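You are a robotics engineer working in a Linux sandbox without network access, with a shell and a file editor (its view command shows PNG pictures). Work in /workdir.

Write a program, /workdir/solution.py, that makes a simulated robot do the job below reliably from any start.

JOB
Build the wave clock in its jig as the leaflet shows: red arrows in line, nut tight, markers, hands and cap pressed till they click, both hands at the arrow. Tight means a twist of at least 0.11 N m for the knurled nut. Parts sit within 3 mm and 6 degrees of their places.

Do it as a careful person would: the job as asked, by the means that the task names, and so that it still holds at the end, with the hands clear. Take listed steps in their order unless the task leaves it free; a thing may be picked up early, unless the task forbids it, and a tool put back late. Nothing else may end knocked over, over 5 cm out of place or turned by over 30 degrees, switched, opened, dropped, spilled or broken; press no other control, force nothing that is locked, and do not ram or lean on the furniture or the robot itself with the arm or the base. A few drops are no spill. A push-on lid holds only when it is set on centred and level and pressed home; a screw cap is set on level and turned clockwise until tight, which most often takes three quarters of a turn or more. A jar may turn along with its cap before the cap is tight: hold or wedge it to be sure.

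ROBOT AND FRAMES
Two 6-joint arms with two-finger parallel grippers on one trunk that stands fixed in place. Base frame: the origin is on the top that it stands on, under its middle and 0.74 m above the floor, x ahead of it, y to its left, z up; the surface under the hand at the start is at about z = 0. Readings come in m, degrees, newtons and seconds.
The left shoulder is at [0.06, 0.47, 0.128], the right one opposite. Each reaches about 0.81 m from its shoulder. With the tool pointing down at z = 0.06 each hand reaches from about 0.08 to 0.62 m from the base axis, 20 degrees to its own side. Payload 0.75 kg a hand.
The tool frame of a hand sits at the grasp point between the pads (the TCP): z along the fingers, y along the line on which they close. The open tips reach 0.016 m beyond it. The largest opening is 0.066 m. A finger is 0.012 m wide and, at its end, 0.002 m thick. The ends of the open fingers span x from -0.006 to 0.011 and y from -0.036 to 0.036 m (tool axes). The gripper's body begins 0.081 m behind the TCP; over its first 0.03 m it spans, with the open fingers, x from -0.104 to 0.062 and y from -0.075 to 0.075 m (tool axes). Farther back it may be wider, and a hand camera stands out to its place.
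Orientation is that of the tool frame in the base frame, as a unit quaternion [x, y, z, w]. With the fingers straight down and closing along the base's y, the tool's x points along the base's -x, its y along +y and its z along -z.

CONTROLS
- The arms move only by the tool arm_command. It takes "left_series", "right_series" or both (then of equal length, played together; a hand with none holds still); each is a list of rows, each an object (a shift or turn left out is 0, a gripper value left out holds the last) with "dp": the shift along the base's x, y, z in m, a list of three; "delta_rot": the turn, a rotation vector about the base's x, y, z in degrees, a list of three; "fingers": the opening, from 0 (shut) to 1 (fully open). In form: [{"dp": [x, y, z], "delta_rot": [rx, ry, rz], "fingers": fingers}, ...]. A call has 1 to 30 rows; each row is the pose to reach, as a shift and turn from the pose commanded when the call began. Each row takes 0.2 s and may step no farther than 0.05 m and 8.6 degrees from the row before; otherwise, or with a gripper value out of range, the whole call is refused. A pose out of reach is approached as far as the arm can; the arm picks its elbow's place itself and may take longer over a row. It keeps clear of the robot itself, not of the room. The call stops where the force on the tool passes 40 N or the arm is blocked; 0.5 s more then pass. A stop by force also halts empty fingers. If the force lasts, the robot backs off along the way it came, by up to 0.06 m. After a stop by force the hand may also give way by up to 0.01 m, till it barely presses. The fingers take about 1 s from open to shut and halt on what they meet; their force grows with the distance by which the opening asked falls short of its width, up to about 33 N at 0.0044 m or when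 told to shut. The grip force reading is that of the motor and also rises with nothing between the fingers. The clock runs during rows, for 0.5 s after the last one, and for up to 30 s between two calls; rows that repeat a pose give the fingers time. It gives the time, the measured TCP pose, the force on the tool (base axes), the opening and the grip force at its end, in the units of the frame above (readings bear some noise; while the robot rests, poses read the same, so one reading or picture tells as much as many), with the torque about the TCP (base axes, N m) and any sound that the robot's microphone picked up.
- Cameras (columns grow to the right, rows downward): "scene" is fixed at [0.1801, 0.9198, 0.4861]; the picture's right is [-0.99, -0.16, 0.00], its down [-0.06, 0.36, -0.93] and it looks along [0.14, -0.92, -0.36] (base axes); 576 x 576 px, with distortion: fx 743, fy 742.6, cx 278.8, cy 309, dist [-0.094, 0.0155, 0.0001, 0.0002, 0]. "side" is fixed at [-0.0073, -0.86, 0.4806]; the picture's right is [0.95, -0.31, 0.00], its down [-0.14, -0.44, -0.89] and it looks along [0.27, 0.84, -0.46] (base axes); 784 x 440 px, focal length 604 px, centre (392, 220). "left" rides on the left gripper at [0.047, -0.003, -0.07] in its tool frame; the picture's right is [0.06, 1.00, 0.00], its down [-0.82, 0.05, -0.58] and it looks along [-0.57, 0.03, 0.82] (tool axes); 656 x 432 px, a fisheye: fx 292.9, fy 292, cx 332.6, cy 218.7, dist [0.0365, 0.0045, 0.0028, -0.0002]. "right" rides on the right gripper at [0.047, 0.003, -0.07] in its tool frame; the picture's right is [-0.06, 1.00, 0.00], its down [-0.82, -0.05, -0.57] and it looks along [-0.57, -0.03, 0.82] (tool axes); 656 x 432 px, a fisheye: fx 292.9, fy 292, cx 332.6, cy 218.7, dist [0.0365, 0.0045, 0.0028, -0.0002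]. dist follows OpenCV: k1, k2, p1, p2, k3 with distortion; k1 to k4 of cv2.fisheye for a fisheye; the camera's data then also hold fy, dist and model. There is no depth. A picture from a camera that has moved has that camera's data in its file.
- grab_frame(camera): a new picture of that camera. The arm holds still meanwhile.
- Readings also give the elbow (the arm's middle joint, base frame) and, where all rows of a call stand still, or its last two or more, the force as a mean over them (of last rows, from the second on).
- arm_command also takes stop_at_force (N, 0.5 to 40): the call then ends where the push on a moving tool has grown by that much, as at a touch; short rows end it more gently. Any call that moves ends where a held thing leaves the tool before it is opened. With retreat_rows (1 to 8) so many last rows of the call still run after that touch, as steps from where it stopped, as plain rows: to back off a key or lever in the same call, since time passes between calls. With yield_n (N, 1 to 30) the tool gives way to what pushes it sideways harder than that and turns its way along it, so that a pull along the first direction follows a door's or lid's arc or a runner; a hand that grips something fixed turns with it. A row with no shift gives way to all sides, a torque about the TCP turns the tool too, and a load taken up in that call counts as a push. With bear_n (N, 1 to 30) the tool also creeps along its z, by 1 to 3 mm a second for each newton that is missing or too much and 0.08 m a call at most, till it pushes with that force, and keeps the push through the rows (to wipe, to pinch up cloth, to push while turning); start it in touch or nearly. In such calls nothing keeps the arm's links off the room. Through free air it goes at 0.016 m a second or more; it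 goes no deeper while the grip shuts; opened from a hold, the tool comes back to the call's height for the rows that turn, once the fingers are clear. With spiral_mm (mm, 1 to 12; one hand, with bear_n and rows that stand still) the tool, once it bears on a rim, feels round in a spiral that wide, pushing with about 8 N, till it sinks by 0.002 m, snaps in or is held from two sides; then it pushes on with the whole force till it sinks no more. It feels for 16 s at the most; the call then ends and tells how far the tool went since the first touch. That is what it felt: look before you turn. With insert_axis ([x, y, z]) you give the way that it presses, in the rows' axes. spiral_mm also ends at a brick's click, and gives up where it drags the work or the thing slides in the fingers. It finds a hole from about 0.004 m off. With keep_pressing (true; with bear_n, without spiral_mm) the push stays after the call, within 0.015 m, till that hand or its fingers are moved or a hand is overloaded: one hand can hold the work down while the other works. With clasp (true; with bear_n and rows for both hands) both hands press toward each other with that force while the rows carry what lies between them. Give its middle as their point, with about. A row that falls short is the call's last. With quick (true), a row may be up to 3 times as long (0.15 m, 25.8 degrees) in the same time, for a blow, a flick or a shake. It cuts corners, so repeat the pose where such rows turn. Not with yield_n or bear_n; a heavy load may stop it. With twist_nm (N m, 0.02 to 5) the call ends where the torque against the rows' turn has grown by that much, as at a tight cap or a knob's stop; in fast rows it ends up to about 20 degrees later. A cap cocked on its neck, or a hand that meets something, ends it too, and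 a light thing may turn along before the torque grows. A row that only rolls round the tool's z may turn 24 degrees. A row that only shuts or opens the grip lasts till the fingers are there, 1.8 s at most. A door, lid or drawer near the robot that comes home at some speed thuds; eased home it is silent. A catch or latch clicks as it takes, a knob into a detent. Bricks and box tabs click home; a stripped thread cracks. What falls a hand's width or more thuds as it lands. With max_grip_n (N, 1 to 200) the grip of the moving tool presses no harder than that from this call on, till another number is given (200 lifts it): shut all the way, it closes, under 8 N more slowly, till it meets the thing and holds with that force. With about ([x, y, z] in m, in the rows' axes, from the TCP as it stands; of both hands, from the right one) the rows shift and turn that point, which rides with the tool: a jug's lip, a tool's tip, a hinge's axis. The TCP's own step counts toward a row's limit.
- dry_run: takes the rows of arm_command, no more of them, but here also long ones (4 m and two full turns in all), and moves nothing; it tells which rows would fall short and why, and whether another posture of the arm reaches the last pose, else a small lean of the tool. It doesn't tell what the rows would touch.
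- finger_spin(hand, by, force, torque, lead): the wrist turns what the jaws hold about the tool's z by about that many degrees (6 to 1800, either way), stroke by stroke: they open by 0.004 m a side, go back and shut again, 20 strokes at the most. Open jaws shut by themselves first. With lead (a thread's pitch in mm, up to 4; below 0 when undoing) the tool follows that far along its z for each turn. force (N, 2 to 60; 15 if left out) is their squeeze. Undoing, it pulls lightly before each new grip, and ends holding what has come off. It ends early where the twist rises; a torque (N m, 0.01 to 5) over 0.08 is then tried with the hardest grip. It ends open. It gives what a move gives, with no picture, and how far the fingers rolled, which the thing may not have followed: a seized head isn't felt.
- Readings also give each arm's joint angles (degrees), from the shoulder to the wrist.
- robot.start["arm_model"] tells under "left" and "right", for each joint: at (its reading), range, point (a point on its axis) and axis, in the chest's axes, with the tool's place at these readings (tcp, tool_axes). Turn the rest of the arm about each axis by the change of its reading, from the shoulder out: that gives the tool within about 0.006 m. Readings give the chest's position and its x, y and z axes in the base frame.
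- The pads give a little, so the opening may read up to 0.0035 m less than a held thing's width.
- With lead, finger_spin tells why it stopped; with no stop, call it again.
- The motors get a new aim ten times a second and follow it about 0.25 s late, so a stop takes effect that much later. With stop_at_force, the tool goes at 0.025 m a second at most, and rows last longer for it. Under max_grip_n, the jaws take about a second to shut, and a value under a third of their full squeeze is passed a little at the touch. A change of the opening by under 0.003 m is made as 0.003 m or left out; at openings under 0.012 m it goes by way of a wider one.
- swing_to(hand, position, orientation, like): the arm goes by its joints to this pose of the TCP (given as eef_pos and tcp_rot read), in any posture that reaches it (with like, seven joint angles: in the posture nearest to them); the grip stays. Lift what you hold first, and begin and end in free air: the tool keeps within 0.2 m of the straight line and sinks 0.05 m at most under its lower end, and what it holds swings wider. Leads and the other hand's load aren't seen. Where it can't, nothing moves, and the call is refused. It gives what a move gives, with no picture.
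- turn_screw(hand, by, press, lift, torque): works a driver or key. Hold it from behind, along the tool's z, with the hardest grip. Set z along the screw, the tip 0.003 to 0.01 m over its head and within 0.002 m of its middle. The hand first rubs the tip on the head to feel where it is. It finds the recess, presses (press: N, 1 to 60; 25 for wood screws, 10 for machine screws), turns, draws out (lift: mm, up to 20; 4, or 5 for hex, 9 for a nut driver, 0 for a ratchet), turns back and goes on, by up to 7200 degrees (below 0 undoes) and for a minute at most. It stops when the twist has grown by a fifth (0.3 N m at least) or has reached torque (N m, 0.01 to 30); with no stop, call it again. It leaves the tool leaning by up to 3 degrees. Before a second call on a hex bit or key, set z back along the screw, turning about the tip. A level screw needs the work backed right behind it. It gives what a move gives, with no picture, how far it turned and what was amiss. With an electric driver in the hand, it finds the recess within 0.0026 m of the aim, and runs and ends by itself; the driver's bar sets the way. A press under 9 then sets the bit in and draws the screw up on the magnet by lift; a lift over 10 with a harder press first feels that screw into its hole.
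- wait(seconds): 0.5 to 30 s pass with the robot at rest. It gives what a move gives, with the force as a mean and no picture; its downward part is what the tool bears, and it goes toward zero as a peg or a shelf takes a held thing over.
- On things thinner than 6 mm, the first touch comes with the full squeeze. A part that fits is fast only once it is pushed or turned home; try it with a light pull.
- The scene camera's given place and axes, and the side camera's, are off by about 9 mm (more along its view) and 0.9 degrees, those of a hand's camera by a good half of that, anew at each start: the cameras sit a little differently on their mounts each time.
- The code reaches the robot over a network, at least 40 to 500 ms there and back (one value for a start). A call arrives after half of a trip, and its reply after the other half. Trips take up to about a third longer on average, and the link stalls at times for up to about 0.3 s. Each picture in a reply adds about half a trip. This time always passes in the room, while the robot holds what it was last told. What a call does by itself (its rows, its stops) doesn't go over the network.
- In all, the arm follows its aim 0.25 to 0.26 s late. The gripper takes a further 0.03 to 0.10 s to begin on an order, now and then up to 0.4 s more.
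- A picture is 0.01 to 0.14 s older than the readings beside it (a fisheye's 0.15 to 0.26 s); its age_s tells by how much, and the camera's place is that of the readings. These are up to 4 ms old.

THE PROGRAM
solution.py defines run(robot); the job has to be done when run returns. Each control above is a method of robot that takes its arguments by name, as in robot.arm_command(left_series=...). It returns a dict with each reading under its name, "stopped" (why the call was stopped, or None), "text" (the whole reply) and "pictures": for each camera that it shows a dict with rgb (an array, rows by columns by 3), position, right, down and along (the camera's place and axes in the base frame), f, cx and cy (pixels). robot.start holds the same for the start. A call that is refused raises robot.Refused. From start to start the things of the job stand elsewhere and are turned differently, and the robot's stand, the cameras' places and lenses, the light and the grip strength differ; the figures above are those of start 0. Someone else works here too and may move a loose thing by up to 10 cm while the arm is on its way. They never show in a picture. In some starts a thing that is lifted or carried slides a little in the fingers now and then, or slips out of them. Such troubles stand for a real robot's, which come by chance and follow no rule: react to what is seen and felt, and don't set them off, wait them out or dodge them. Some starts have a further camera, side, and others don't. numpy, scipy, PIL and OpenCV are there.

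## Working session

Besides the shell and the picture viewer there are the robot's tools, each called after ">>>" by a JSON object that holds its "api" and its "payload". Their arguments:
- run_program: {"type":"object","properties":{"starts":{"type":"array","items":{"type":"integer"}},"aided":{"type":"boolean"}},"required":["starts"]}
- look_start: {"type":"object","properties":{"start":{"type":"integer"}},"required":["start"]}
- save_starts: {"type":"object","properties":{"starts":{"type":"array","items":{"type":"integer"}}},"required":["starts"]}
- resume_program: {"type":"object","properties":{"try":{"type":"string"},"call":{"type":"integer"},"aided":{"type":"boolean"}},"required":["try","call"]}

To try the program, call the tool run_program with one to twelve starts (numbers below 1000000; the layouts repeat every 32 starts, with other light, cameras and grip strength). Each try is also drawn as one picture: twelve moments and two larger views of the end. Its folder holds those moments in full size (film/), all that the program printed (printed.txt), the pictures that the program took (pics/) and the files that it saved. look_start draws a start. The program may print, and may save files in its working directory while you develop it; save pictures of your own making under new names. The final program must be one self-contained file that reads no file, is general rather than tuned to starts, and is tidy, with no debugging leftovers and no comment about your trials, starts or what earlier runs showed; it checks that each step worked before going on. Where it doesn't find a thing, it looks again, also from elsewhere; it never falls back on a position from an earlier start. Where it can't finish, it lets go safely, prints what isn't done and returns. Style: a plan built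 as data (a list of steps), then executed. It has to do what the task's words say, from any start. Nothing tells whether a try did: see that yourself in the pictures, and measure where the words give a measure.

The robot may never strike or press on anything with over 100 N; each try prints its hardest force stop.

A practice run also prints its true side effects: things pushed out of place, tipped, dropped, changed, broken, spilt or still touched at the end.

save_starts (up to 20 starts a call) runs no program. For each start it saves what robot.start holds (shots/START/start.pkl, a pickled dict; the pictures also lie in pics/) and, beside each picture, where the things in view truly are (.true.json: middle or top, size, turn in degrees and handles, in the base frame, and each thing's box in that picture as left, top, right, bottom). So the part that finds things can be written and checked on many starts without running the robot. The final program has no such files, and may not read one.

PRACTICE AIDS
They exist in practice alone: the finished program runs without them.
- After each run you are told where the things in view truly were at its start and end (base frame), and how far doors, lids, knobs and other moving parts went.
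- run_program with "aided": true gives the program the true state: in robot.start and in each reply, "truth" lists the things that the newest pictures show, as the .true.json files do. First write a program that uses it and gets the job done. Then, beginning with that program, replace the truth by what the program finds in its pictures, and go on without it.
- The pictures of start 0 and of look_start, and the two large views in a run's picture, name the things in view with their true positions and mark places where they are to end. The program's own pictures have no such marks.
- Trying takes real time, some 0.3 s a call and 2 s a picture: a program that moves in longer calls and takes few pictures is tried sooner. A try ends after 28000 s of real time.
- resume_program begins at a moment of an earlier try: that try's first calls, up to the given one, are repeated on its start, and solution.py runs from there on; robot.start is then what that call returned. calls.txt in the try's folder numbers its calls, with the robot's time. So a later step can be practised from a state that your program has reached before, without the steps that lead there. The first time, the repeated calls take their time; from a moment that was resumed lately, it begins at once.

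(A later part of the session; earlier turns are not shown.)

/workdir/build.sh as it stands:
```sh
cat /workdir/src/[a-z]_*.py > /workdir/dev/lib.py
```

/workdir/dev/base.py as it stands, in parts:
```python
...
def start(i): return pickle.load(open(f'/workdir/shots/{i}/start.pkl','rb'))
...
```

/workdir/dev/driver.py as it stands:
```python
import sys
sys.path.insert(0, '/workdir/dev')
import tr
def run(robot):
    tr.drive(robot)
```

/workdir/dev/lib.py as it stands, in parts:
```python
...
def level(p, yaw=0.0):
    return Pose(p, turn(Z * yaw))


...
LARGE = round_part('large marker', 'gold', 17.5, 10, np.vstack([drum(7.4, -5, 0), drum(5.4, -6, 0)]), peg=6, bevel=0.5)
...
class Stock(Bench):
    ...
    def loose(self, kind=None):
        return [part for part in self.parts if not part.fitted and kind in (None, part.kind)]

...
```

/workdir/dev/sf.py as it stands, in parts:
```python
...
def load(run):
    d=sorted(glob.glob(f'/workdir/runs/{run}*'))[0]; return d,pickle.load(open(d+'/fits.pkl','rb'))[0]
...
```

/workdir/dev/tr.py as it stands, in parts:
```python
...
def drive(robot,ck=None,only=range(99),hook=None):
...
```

```bash
cd /workdir/dev; grep -v "plan_move.*\(NONE\|BALL\)" ../runs/054_start274/log.txt | cut -c1-175 | head -50
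```

```text
#486 STEP 16 marker clicked in at 9
#491   examine large marker 0.86 [261.7, -216.9, 5.7] yaw-0.0 tilt0.1 d [0.1, 0.2, -0.1]
#491   plan_move large marker [261.7, -216.9, 5.7] yaw-0.0 tilt0.1 right gripyaw  lean 5/5 depth 6.0 to table [115.0, 75.0, 6.3] yaw90.0 tilt0.0 q [ 53.   5. 128.  -3.  42.  -
#493   fit take large marker d [-0.4, 0.2, 0.0] [-0.  0. -0.] sup 0.73/64 -> [261.3, -216.7, 5.7] yaw-0.0 tilt0.1
#500   take w 0.0166 cpu0.1
#502   fit measure_load large marker d [-0.1, -0.1, 0.6] [ 0.  -0.1 -0. ] sup 1.00/54 -> [-0.1, -0.1, 0.6]
#504   let_go [115.6, 75.7, 7.2] yaw89.9 tilt0.2 miss [0.6, 0.6, 0.9]
#512   examine large marker 0.03 [115.0, 75.0, 6.3] yaw90.0 tilt0.0 d [0.0, 0.0, 0.0]
#526   examine large marker 0.68 [131.9, 7.6, 6.3] yaw105.8 tilt43.9 d [0.6, -4.7, 0.3]
#526   plan_move large marker [131.9, 7.6, 6.3] yaw105.8 tilt43.9 left gripyaw  lean 19/25 depth 1.5 to dial [300.1, 200.7, 55.0] yaw-46.0 tilt0.0 q [ 81.  19. 107.  -1.  36. 
#529   fit take large marker d [0.3, 0.7, -0.0] [ 0.  -0.   0.6] sup 0.91/68 -> [132.2, 8.3, 6.3] yaw106.4 tilt43.9
#532   take w 0.0163 cpu0.2
#534   fit measure_load large marker d [0.0, 0.2, 1.7] [-0.   0.1  0. ] sup 1.00/45 -> [0.0, 0.2, 1.7]
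#534   fit refit dial_shape d [0.2, -0.3, 0.5] [ 0.  -0.  -0.2] sup 0.78/62 -> [298.7, 104.1, 55.5] yaw-1.2 tilt0.0
#541     peck [-0.5, 0.5, 2.5] [-0.3  0.   0. ] F [-2.4  2.   1.4] w 0.0163
#542   NOTE left None ['heard: snap'] at [305.6, 194.5, 71.3] w 0.0163
#542     push12 [-0.5, 0.1, 1.4] [-0.2  0.   0.1] F [ 0.  -0.2 13.9] w 0.0163
#543     push3 [-0.4, 0.0, 1.5] [-0.1  0.2  0.1] F [-2.8  2.8  0.4] w 0.0163
#543   let_go [300.2, 200.4, 56.5] yaw-46.1 tilt0.2 miss [-0.4, 0.0, 1.5]
#546 DONE 16 clock 1320.6
```

```bash
cd /workdir; cat > solution.py <<'E'
import sys; sys.path.insert(0,'/workdir/dev')
import tr
from lib import *
def hook(job):
    part=job.loose(LARGE)[0]
    part.pose=level([0.3008,0.2007,0.0608])
def run(robot):
    tr.drive(robot,'/workdir/runs/053_start274/ck_15.pkl',only=range(16,17),hook=hook)
E
```

```text
(no output)
```

>>> {"api": "resume_program", "payload": {"try": "053_start274", "call": 562}}

```text
start 274: the program ran to its end; ended at 1493 s after 66 calls; force stops 1, the hardest at 44 N; side effects: none; picture: runs/055_start274/film.png
truly, at the start (base frame, m): clock movement middle [0.032, -0.208, 0.027], turned -91.0 degrees; poured clock dial middle [0.331, 0.401, 0.043], turned -107.0 degrees; rubber washer middle [0.354, -0.112, 0.018], turned -89.0 degrees; brass washer middle [0.356, -0.171, 0.017], turned -89.0 degrees; knurled nut middle [0.357, -0.231, 0.019], turned -89.0 degrees; large hour marker middle [0.101, -0.018, 0.008], turned 41.0 degrees; large hour marker middle [0.114, -0.085, 0.014], turned -88.0 degrees; large hour marker middle [0.116, -0.125, 0.014], turned -88.0 degrees; large hour marker middle [0.261, -0.22, 0.008], turned -38.0 degrees; small hour marker middle [0.152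, -0.043, 0.014], turned -88.0 degrees; small hour marker middle [0.154, -0.083, 0.014], turned -88.0 degrees; small hour marker middle [0.156, -0.123, 0.014], turned -88.0 degrees; small hour marker middle [0.195, -0.308, 0.008], turned 147.0 degrees; small hour marker middle [0.246, -0.089, 0.008], turned 107.0 degrees; small hour marker middle [0.194, -0.082, 0.014], turned -88.0 degrees; small hour marker middle [0.196, -0.122, 0.014], turned -88.0 degrees
truly, at the end (base frame, m): clock movement middle [0.311, 0.101, 0.057], turned -90.0 degrees; poured clock dial middle [0.3, 0.101, 0.052], turned -90.0 degrees; brass washer middle [0.3, 0.101, 0.056], turned -40.0 degrees; knurled nut middle [0.3, 0.101, 0.059], turned -25.0 degrees; large hour marker middle [0.396, 0.1, 0.057], turned -1.0 degrees; large hour marker middle [0.299, 0.005, 0.057], turned -99.0 degrees; large hour marker middle [0.204, 0.102, 0.057], turned -57.0 degrees; large hour marker middle [0.301, 0.197, 0.057], turned 65.0 degrees; small hour marker middle [0.152, -0.045, 0.014], turned -87.0 degrees; small hour marker middle [0.154, -0.084, 0.014], turned -87.0 degrees; small hour marker middle [0.156, -0.124, 0.014], turned -87.0 degrees; small hour marker middle [0.195, -0.308, 0.008], turned 147.0 degrees; small hour marker middle [0.246, -0.089, 0.008], turned 107.0 degrees; small hour marker middle [0.194, -0.082, 0.014], turned -87.0 degrees; small hour marker middle [0.196, -0.122, 0.014], turned -87.0 degrees; small hour marker middle [0.212, -0.255, 0.008], turned 31.0 degrees
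#491 Setback: the left arm was stopped: out of reach.
all done, call 548
```

```bash
cd /workdir/dev; grep -v "plan_move.*\(NONE\|BALL\)" ../runs/055_start274/log.txt | cut -c1-215 | head -50; cat ../src/e_arm.py
```

```text
#486 STEP 16 marker clicked in at 9
#490   examine large marker 0.77 [301.4, 198.7, 65.0] yaw-0.0 tilt180.0 d [0.6, -2.0, 4.2]
#490   plan_move large marker [301.4, 198.7, 65.0] yaw-0.0 tilt180.0 left gripyaw  lean 50/40 depth 0.5 to table [110.7, 77.5, 9.0] yaw-30.0 tilt90.0 q [ 37.  40.  73.  22. 113.  22.] [ 99.  15. 124. -58.  44. 116.]
#491   NOTE left None ['left hand out of reach, approached as far as the arm can: row 11 (row 11: joint 5 at its end (1 is at the shoulder); short by 0.004 m and 3.0 degrees)'] at [374.4, 253.7, 104.5] w 0.0306
#491 PRINT Setback: the left arm was stopped: out of reach.
#491 RECOVER
#495   examine large marker 0.74 [301.9, 199.2, 65.1] yaw0.0 tilt179.9 d [0.5, 0.4, 0.1]
#495   plan_move large marker [301.9, 199.2, 65.1] yaw0.0 tilt179.9 left gripyaw  lean 45/45 depth 0.5 to table [110.7, 77.5, 9.0] yaw-30.0 tilt90.0 q [ 42.  40.  72.  12. 113.  12.] [102.  16. 126. -65.  47. 125.] 
#497   fit take large marker d [-0.7, 0.2, 0.0] [ 0.  0. -0.] sup 0.65/47 -> [301.2, 199.3, 65.1] yaw0.0 tilt179.9
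#501   take w 0.0163 cpu0.1
#503   fit measure_load large marker d [-0.9, 0.1, -1.4] [-0.  -2.3 -0. ] sup 1.00/47 -> [-0.9, 0.1, -1.4]
#505   let_go [110.1, 77.3, 9.5] yaw136.0 tilt90.2 miss [-0.6, -0.2, 0.5]
#513   examine large marker 0.63 [111.5, 77.5, 9.0] yaw147.0 tilt90.0 d [0.8, -0.0, -0.0]
#513   plan_move large marker [111.5, 77.5, 9.0] yaw147.0 tilt90.0 left gripyaw  lean 20/26 depth 6.0 to table [112.0, 76.7, 6.5] yaw-30.0 tilt44.0 q [73. 29. 93. 17. 74. 36.] [ 92.  14. 119. -34.  41.  89.] cpu0.6
#515   fit take large marker d [0.3, 0.0, 0.0] [-0.  -0.   1.3] sup 0.76/63 -> [111.9, 77.5, 9.0] yaw148.3 tilt90.0
#519   take w 0.0163 cpu0.1
#521   fit measure_load large marker d [0.0, 0.0, -1.4] [-0.  -0.8 -0. ] sup 0.61/35 -> [0.0, 0.0, -1.4]
#524   let_go [111.8, 77.7, 6.5] yaw-30.3 tilt44.1 miss [-0.1, 1.0, -0.0]
#531   examine large marker 0.79 [111.5, 78.1, 6.2] yaw-31.2 tilt44.0 d [-0.5, 1.4, -0.3]
#531   plan_move large marker [111.5, 78.1, 6.2] yaw-31.2 tilt44.0 left gripyaw  lean 19/25 depth 1.5 to dial [300.1, 200.7, 55.0] yaw-16.0 tilt0.0 q [74. 27. 94. 16. 74. 37.] [ 56.  -2. 128. -24.  39.  58.] cpu0.9
#533   fit take large marker d [0.3, 0.0, 0.0] [-0.  -0.  -0.1] sup 0.97/78 -> [111.8, 78.1, 6.2] yaw-31.3 tilt44.0
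#538   take w 0.0163 cpu0.1
#540   fit measure_load large marker d [-0.3, 0.0, 0.3] [-0.  -2.1  0. ] sup 0.98/53 -> [-0.3, 0.0, 0.3]
#540   fit refit dial_shape d [0.1, 0.0, 0.3] [ 0.  -0.  -0.1] sup 0.64/34 -> [298.6, 104.4, 55.3] yaw-1.1 tilt0.0
#543     peck [-1.4, 0.4, 1.6] [ 0.1 -0.1  0.2] F [-1.1 -0.2  0.3] w 0.0163
#544   NOTE left None ['heard: snap'] at [295.8, 201.7, 74.6] w 0.0163
#544     push12 [-2.0, 0.3, 0.3] [ 0.2 -0.3 -0.1] F [-0.4 -3.3 14.7] w 0.0163
#545     push3 [-2.2, 0.3, 0.3] [ 0.1 -0.1 -0.1] F [ 2.3 -3.1 -0.5] w 0.0163
#545   let_go [298.3, 201.0, 55.3] yaw-16.1 tilt0.2 miss [-2.2, 0.3, 0.3]
#548 DONE 16 clock 1484.2


# ---------------------------------------------------------------- moving an arm

FULL_OPENING, TIP, PAD_MIDDLE = 0.066, 0.0156, 0.0033
# So many rows at rest let an arm come to a standstill before a picture.
STILL = 4
PINCH = np.array([PAD_MIDDLE, 0, TIP])
STIFFNESS = np.array([43, 265, 227, 78, 74, 10.4])
JOINT_RANGE = np.array([[-170, 170], [-95, 68], [20, 172], [-165, 165], [-100, 121], [-168, 168]])


class Setback(Exception):
    """A step did not work out; it may be tried again."""


def in_range(q):
    return q is not None and bool(np.all((q > JOINT_RANGE[:, 0]) & (q < JOINT_RANGE[:, 1]))) and abs(q[4]) > 10


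def joint_lag(side, q):
    """How far the joints trail their command: by weight, and by friction in either direction."""
    tool, points, axes = forward(side, q)
    weights = ((1, 0.35 * points[1] + 0.65 * points[2], 7.8), (2, (points[2] + points[3]) / 2, 7.8), (5, tool([0, 0, -0.12]), 7.4))
    load = sum((np.cross(at - points, -Z * weight) * axes).sum(1) * (np.arange(6) <= last) for last, at, weight in weights)
    return -load * [0, 0.146, 0.146, 0.8, 0.3, 0], np.array([0.1, 0.3, 0.19, 0.15, 0.22, 0.2]) + np.abs(load) * [0, 0.053, 0.05, 0.1, 0, 0]


def eased(count):
    """Fractions of a way that takes about count steps, slow at both ends."""
    speeds = np.ones(1) if count <= 1 else np.r_[0.45, np.ones(int(np.ceil(count - 1))), 0.5, 0.2]
    return np.cumsum(speeds) / speeds.sum()


class Arm:
    """One arm. Its poses are true ones: the calibration and the joints' lag are allowed for."""

    def __init__(self, robot, side, cal, clicks):
        self.robot, self.side, self.cal, self.clicks, self.load, self.other = robot, side, cal, clicks, None, None
        self.read(robot.start)
        self.command = forward(side, self.q)[0].shifted(Z * 0.0053).turned(Y * -0.87)
        self.doubt, self.dead_ends = 1.0, []

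    def read(self, reply):
        self.reply = reply
        self.width, self.force = reply[self.side + '_grip_width'], np.array(reply[self.side + '_contact_force'])
        told = Pose(reply[self.side + '_eef_pos'], Rotation.from_quat(reply[self.side + '_tcp_rot']).as_matrix())
        q = np.delete(np.array(reply[self.side + '_joint angles'], float), 2)
        tool, points, axes = forward(self.side, q)
        J = np.vstack([np.eye(6) / 0.04, np.radians(np.cross(axes, tool.p - points)).T / 0.00008, axes.T / 0.04])
        self.q = q + np.linalg.lstsq(J, np.r_[np.zeros(6), (told.p - tool.p) / 0.00008, turn_of(told.R @ tool.R.T) / 0.04], rcond=None)[0]

    @property
    def pose(self):
        return self.cal.tool(self.side, self.q)

    def joints(self, pose):
        return self.cal.joints(self.side, pose, self.q[4] > 0)

    def reaches(self, pose):
        return in_range(self.joints(pose))

    def way(self, start, goal, step=0.036):
        """Poses along the straight line; the wrist turns as its joints allow. None if some are out of reach."""
        first, last = self.joints(start), self.joints(goal)
        if first is None or not in_range(last):
            return None
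        swing = np.abs(last - first)[3:].max()
        poses = [start.towards(goal, part) for part in eased(max(norm(goal.p - start.p) / step, norm(turn_of(goal.R @ start.R.T)) / 6.5))]
        if swing > 60 or not all(map(self.reaches, poses[2:])):
            parts = eased(max(norm(goal.p - start.p) / step, swing / 6.5))
            poses = [Pose(start.p + part * (goal.p - start.p), self.cal.tool(self.side, first + part * (last - first)).R) for part in parts]
        return poses if all(map(self.reaches, poses[2:])) else None

    def within_limits(self, commands):
        """The commands, with more put in wherever a step would be too long for one row."""
        pieces = (int(max(norm(b.p - a.p) / 0.049, norm(turn_of(b.R @ a.R.T)) / 8.4)) + 1 for a, b in zip([self.command] + commands, commands))
        return [a.towards(b, (k + 1) / count) for a, b, count in zip([self.command] + commands, commands, pieces) for k in range(count)]

    def send(self, commands, opening=None, **options):
        rows = [{'dp': (c.p - self.command.p).tolist(), 'delta_rot': turn_of(c.R @ self.command.R.T).tolist()} for c in self.within_limits(commands)]
        if opening is not None:
            rows = [dict(row, fingers=float(np.clip(opening / FULL_OPENING, 0, 1))) for row in rows]
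        try:
            reply = self.robot.arm_command(**{self.side + '_series': rows}, **options)
        except self.robot.Refused as refusal:
            raise Setback(f'a move of the {self.side} arm was refused: {refusal}') from refusal
        self.command = commands[-1]
        self.note(reply, 'bear_n' in options)

    def note(self, reply, adrift=False):
        """Takes in a reply. After a call that steered itself, the commanded pose is guessed and then learnt anew."""
        self.read(reply)
        self.other.read(reply)
        self.listen(reply)
        self.cut_short = bool(reply['stopped']) or 'out of reach' in reply['text']
        if adrift or self.cut_short:
            self.command, self.doubt = forward(self.side, self.q + joint_lag(self.side, self.q)[0])[0], 1.0

    def listen(self, reply):
        """Notes each snap of a part going home as 1, and each pop of one coming out as -1."""
        self.clicks += [1 if sound == 'snap' else -1 for line in re.findall('heard:.*', reply['text']) for sound in re.findall('snap|pop', line)]

    def commands_for(self, poses):
        """The commands that take the tool through these poses, and the one that then holds it still."""
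        commands, before, way = [], self.q, np.zeros(6)
        for pose in poses:
            q = self.joints(pose)
            if q is None:
                raise Setback(f'the {self.side} arm cannot reach {pose.p.round(3)}')
            moving = np.abs(q - before) > [0.025, 0.04, 0.04, 0.08, 0.08, 0.15]
            way, before = np.where(moving, np.sign(q - before), way), np.where(moving, q, before)
            sag, friction = joint_lag(self.side, q)
            commands.append(forward(self.side, q + sag + way * friction)[0])
        return commands, forward(self.side, q + sag + 0.3 * way * friction)[0]

    def follow(self, poses, opening=None, rest=1, free=True, **options):
        """Moves through the poses. A move through free air also corrects the idea of the commanded pose."""
        commands, holding = self.commands_for(poses)
        commands = self.within_limits(commands + commands[-1:] * 2 + [holding] * rest)
        for k in range(0, len(commands), 30):
            self.send(commands[k:k + 30], opening, **options)
            if self.cut_short:
                return False
        if free:
            miss = forward(self.side, self.q)[0], forward(self.side, self.joints(poses[-1]))[0]
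            self.command = self.command.shifted(self.doubt * (miss[0].p - miss[1].p)).turned(self.doubt * turn_of(miss[0].R @ miss[1].R.T))
            self.doubt = max(0.25, self.doubt * 0.6)
        return True

    def go(self, *goals, step=0.036, **options):
        ways = [self.way(a, b, step) for a, b in zip((self.pose,) + goals, goals)]
        if None in ways:
            raise Setback(f'the {self.side} arm has no way to {goals[-1].p.round(3)}')
        if not self.follow(sum(ways, []), **options):
            if not self.reply['stopped']:
                self.dead_ends.append(self.pose)
            raise Setback(f'the {self.side} arm was stopped: {self.reply["stopped"] or "out of reach"}')

    def settle(self, goal, within=0.0006, height=0.0012, tries=6):
        """Corrects until the tool is within a level distance, and a height, of the goal."""
        for _ in range(tries):
            miss = self.pose.p - goal.p
            if norm(miss[:2]) < within and abs(miss[2]) < height:
                return
            self.go(goal)

    def lower(self, goal, most):
        """Goes slowly down to the goal, and makes up for stopping short by aiming up to most below it."""
        self.go(goal, step=0.003, free=False)
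        short = self.pose.p[2] - goal.p[2]
        if short > 0.001:
            self.go(goal.shifted(-Z * min(short, most)), step=0.003, free=False)

    def yielding(self, pose, force, at):
        """The pose to aim at so that the tool, kept at this pose by what it touches at the point at, exerts the force."""
        q = self.joints(pose)
        if q is None:
            raise Setback(f'the {self.side} arm cannot reach {pose.p.round(3)}')
        tool, points, axes = forward(self.side, q)
        return self.cal.tool(self.side, q + np.degrees((np.cross(tool(at) - points, force) * axes).sum(1) / STIFFNESS))

    def push(self, goal, forces, at):
        """Leans down on what the tool touches with one force after the other, such that it does not slide off the goal."""
        aims = [self.joints(self.yielding(goal, -Z * force, at)) for force in forces]
        self.send([forward(self.side, q + joint_lag(self.side, q)[0])[0] for q in aims])

    @property
    def twist(self):
        """The torque against a clockwise turn of the downward hand."""
        return self.reply[self.side + '_ft_torque'][2]

    def fingers(self, opening, rows=3, **options):
        self.send([self.command] * rows, opening, **options)

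    def look(self):
        reply = self.robot.grab_frame(camera=self.side)
        self.listen(reply)
        return Picture(self.side, reply['pictures'][self.side], self.q, self.width, self.cal)

    def view_of(self, target, distance, pitch=0.0, roll=0.0, yaw=0.0, off=18.0):
        """The tool pose from which the camera sees a target at a distance, off degrees from the fingers' direction."""
        R = attitude(bearing(target - SHOULDER[self.side]) + yaw, pitch, roll)
        return Pose(target - distance * R @ turn(-Y * off) @ Z - R @ MOUNT[self.side].p, R)
```

```bash
cd /workdir; python3 - <<'E'
import pickle
s=pickle.load(open('shots/0/start.pkl','rb'))
m=s['arm_model']['left']
print([ (j['range']) for j in (m['joints'] if 'joints' in m else m) if isinstance(j,dict)] if True else m)
E
grep -h "out of reach" runs/0[45]*/log.txt | grep NOTE | sed 's/.*NOTE \([a-z]*\).*row [0-9]*: \([^;]*\);\(.*\)/\1 \2 \3/' | cut -c1-170; grep -c "out of reach" runs/0[45]*/log.txt | grep -v ":0"
```

```text
[]
right the arm would meet the robot's body  short by 0.014 m and 0.0 degrees)"] at [229.0, -433.0, 55.1] w 0.0659
right the arm would meet the robot's body  short by 0.004 m and 1.0 degrees)"] at [100.1, -14.5, 25.1] w 0.03
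left joint 5 at its end (1 is at the shoulder)  short by 0.004 m and 3.0 degrees)'] at [374.4, 253.7, 104.5] w 0.0306
runs/042_start59/log.txt:2
runs/053_start178/log.txt:2
runs/055_start274/log.txt:2
```

```bash
cd /workdir; cat src/g_room.py; grep -h "PRINT" runs/04[0-9]*/log.txt runs/053*/log.txt | sed 's/#[0-9]* PRINT //' | sort | uniq -c | sort -rn | head -30
```

```text
# ---------------------------------------------------------------- keeping clear

class Solid:
    """A box or a drum, given by the pose of its foot's middle and its size."""

    def __init__(self, foot, length, breadth, height):
        self.foot, self.round = foot, breadth is None
        self.half = np.array([length, breadth or length, height]) / 2

    def distance(self, points):
        v = np.abs((points - self.foot.p) @ self.foot.R - Z * self.half)
        if self.round:
            v = np.c_[np.hypot(v[:, 0], v[:, 1]), 0 * v[:, 0], v[:, 2]]
        v = v - self.half
        return norm(np.maximum(v, 0)) + np.minimum(v.max(1), 0)


def pillar(foot, diameter, height):
    return Solid(Pose(foot), diameter, None, height)


def lattice(low, high, spacing):
    """Points on the edges and faces of a box given in millimetres."""
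    ticks = [np.linspace(a, b, int(np.ceil((b - a) / spacing)) + 1) for a, b in zip(low, high)]
    points = np.stack(np.meshgrid(*ticks), -1).reshape(-1, 3)
    return points[((points == low) | (points == high)).any(1)]


# Cross-sections of a finger in millimetres: z, then its x range and its y range from the pad's plane.
FINGER_SECTIONS = np.array([[-78, -28, 38, 7, 30], [-58, -28, 38, 7, 30], [-38, -21, 26, 4, 25], [-10.4, -10.8, 13.8, 0, 13.2], [15.6, -1.4, 8.6, 0, 2]])
FINGER_SKIN = np.vstack([lattice([x0, y0, z], [x1, y1, z], 4 + (16 - z) / 5) for z in (15.6, 12, 8, 3, -3, -10, -18, -27, -38, -50, -64)
                         for x0, x1, y0, y1 in [[np.interp(z, FINGER_SECTIONS[:, 0], column) for column in FINGER_SECTIONS.T[1:]]]])
HAND_SKIN = MM * np.vstack([lattice([-20, -75, -105], [30, 75, -78], 18), lattice([-115, -22, -145], [-20, 22, -93], 24), lattice([30, -18, -98], [62, 18, -72], 18)])
TRUNK_FOOT = pillar([0, 0, 0], 0.106, 0.045)
TRUNK = [pillar([0, 0, 0.045], 0.09, 0.025), Solid(Pose([0, 0, 0], turn(-Y * 8)), 0.075, None, 0.9)]
PEDESTALS = [pillar(SHOULDER[side] * [1, 1, 0], diameter, height) for side in SIDES for diameter, height in ((0.21, 0.03), (0.16, 0.16))]
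# The robot does not let its hands come nearer to its shoulders than this.
KEEP_OUT = [pillar(SHOULDER[side] * [1, 1, 0], 0.208, 0.2) for side in SIDES]


def hand_points(opening):
    return np.vstack([finger_points(FINGER_SKIN, opening, 1), finger_points(FINGER_SKIN, opening, -1), HAND_SKIN])


def limb_balls(cal, side, q):
    """Centres and radii of balls that cover an arm from above its shoulder to its hand."""
    tool, points, _ = forward(side, q + cal.zeros(side), cal.base(side))
    stretches = ((points[1], points[2], np.linspace(0.6, 1, 4)), (points[2], points[3], np.linspace(0.1, 1, 9)), (points[3], tool.p, np.linspace(0.15, 0.4, 3)))
    centres = np.vstack([a + np.outer(parts, b - a) for a, b, parts in stretches])
    return centres, np.full(len(centres), 0.042)


def gap(solids, points, radii=0.0):
    """The least distance from points, or balls, to the solids."""
    middle = points.mean(0)
    reach, least = norm(points - middle).max() + np.max(radii), 1.0
    for distance, solid in sorted(((solid.distance(middle[None])[0], solid) for solid in solids), key=lambda pair: pair[0]):
        if distance - reach < least:
            least = min(least, (solid.distance(points) - radii).min())
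    return least
      7 Setback: the small marker was not gripped.
      6 Setback: the red cap has not gone in.
      6 Setback: the minute hand lies where no hand can take it.
      6 Setback: the large marker has not clicked home.
      5 Setback: the small marker is no longer where it was seen.
      4 Setback: the left arm has no clear way to [ 0.013 -0.159  0.041].
      2 Setback: the right arm was stopped: out of reach.
      2 Setback: the left arm has no way to [0.297 0.186 0.094].
      2 Setback: the left arm has no way to [0.211 0.098 0.093].
      2 Setback: the left arm has no clear way to [ 0.013 -0.158  0.041].
      1 Setback: the small marker did not lie as it seemed to.
      1 Setback: the right arm was stopped: stopped in row 5 (right hand): the held thing left the tool; the commanded pose is now the measured one.
      1 Setback: the large marker has not gone in.
      1 Setback: the large marker does not find its way in.
      1 Setback: the knurled nut does not go over the shaft.
      1 Setback: the hour hand is no longer where it was seen.
      1 Setback: the dial is not where it should be.
```

```bash
cd /workdir; grep "PRINT" runs/04[0-9]*/log.txt runs/053*/log.txt | sed 's/runs\///; s/\/log.txt:#[0-9]* PRINT Setback//' | uniq -c
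```

```text
      1 040_start60: the small marker is no longer where it was seen.
      1 040_start60: the small marker was not gripped.
      6 041_start35: the red cap has not gone in.
      4 041_start45: the left arm has no clear way to [ 0.013 -0.159  0.041].
      2 041_start45: the left arm has no clear way to [ 0.013 -0.158  0.041].
      1 041_start61: the small marker is no longer where it was seen.
      6 041_start61: the minute hand lies where no hand can take it.
      1 042_start59: the right arm was stopped: out of reach.
      1 042_start67: the hour hand is no longer where it was seen.
      2 045_start140: the left arm has no way to [0.211 0.098 0.093].
      1 045_start144: the knurled nut does not go over the shaft.
      6 045_start149: the small marker was not gripped.
      2 045_start150: the left arm has no way to [0.297 0.186 0.094].
      1 045_start155: the dial is not where it should be.
      1 046_start149: the small marker did not lie as it seemed to.
      1 046_start149: the small marker is no longer where it was seen.
      1 053_start178: the right arm was stopped: out of reach.
      1 053_start178: the small marker is no longer where it was seen.
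      1 053_start241: the small marker is no longer where it was seen.
      1 053_start242: the large marker has not gone in.
      1 053_start242: the large marker does not find its way in.
      6 053_start274: the large marker has not clicked home.
      1 053_start276: the right arm was stopped: stopped in row 5 (right hand): the held thing left the tool; the commanded pose is now the measured one.
```

```bash
cd /workdir; sh build.sh; cp dev/driver.py solution.py; cp dev/lib.py tmp/solution_ctx15a.py
```

```text
(no output)
```

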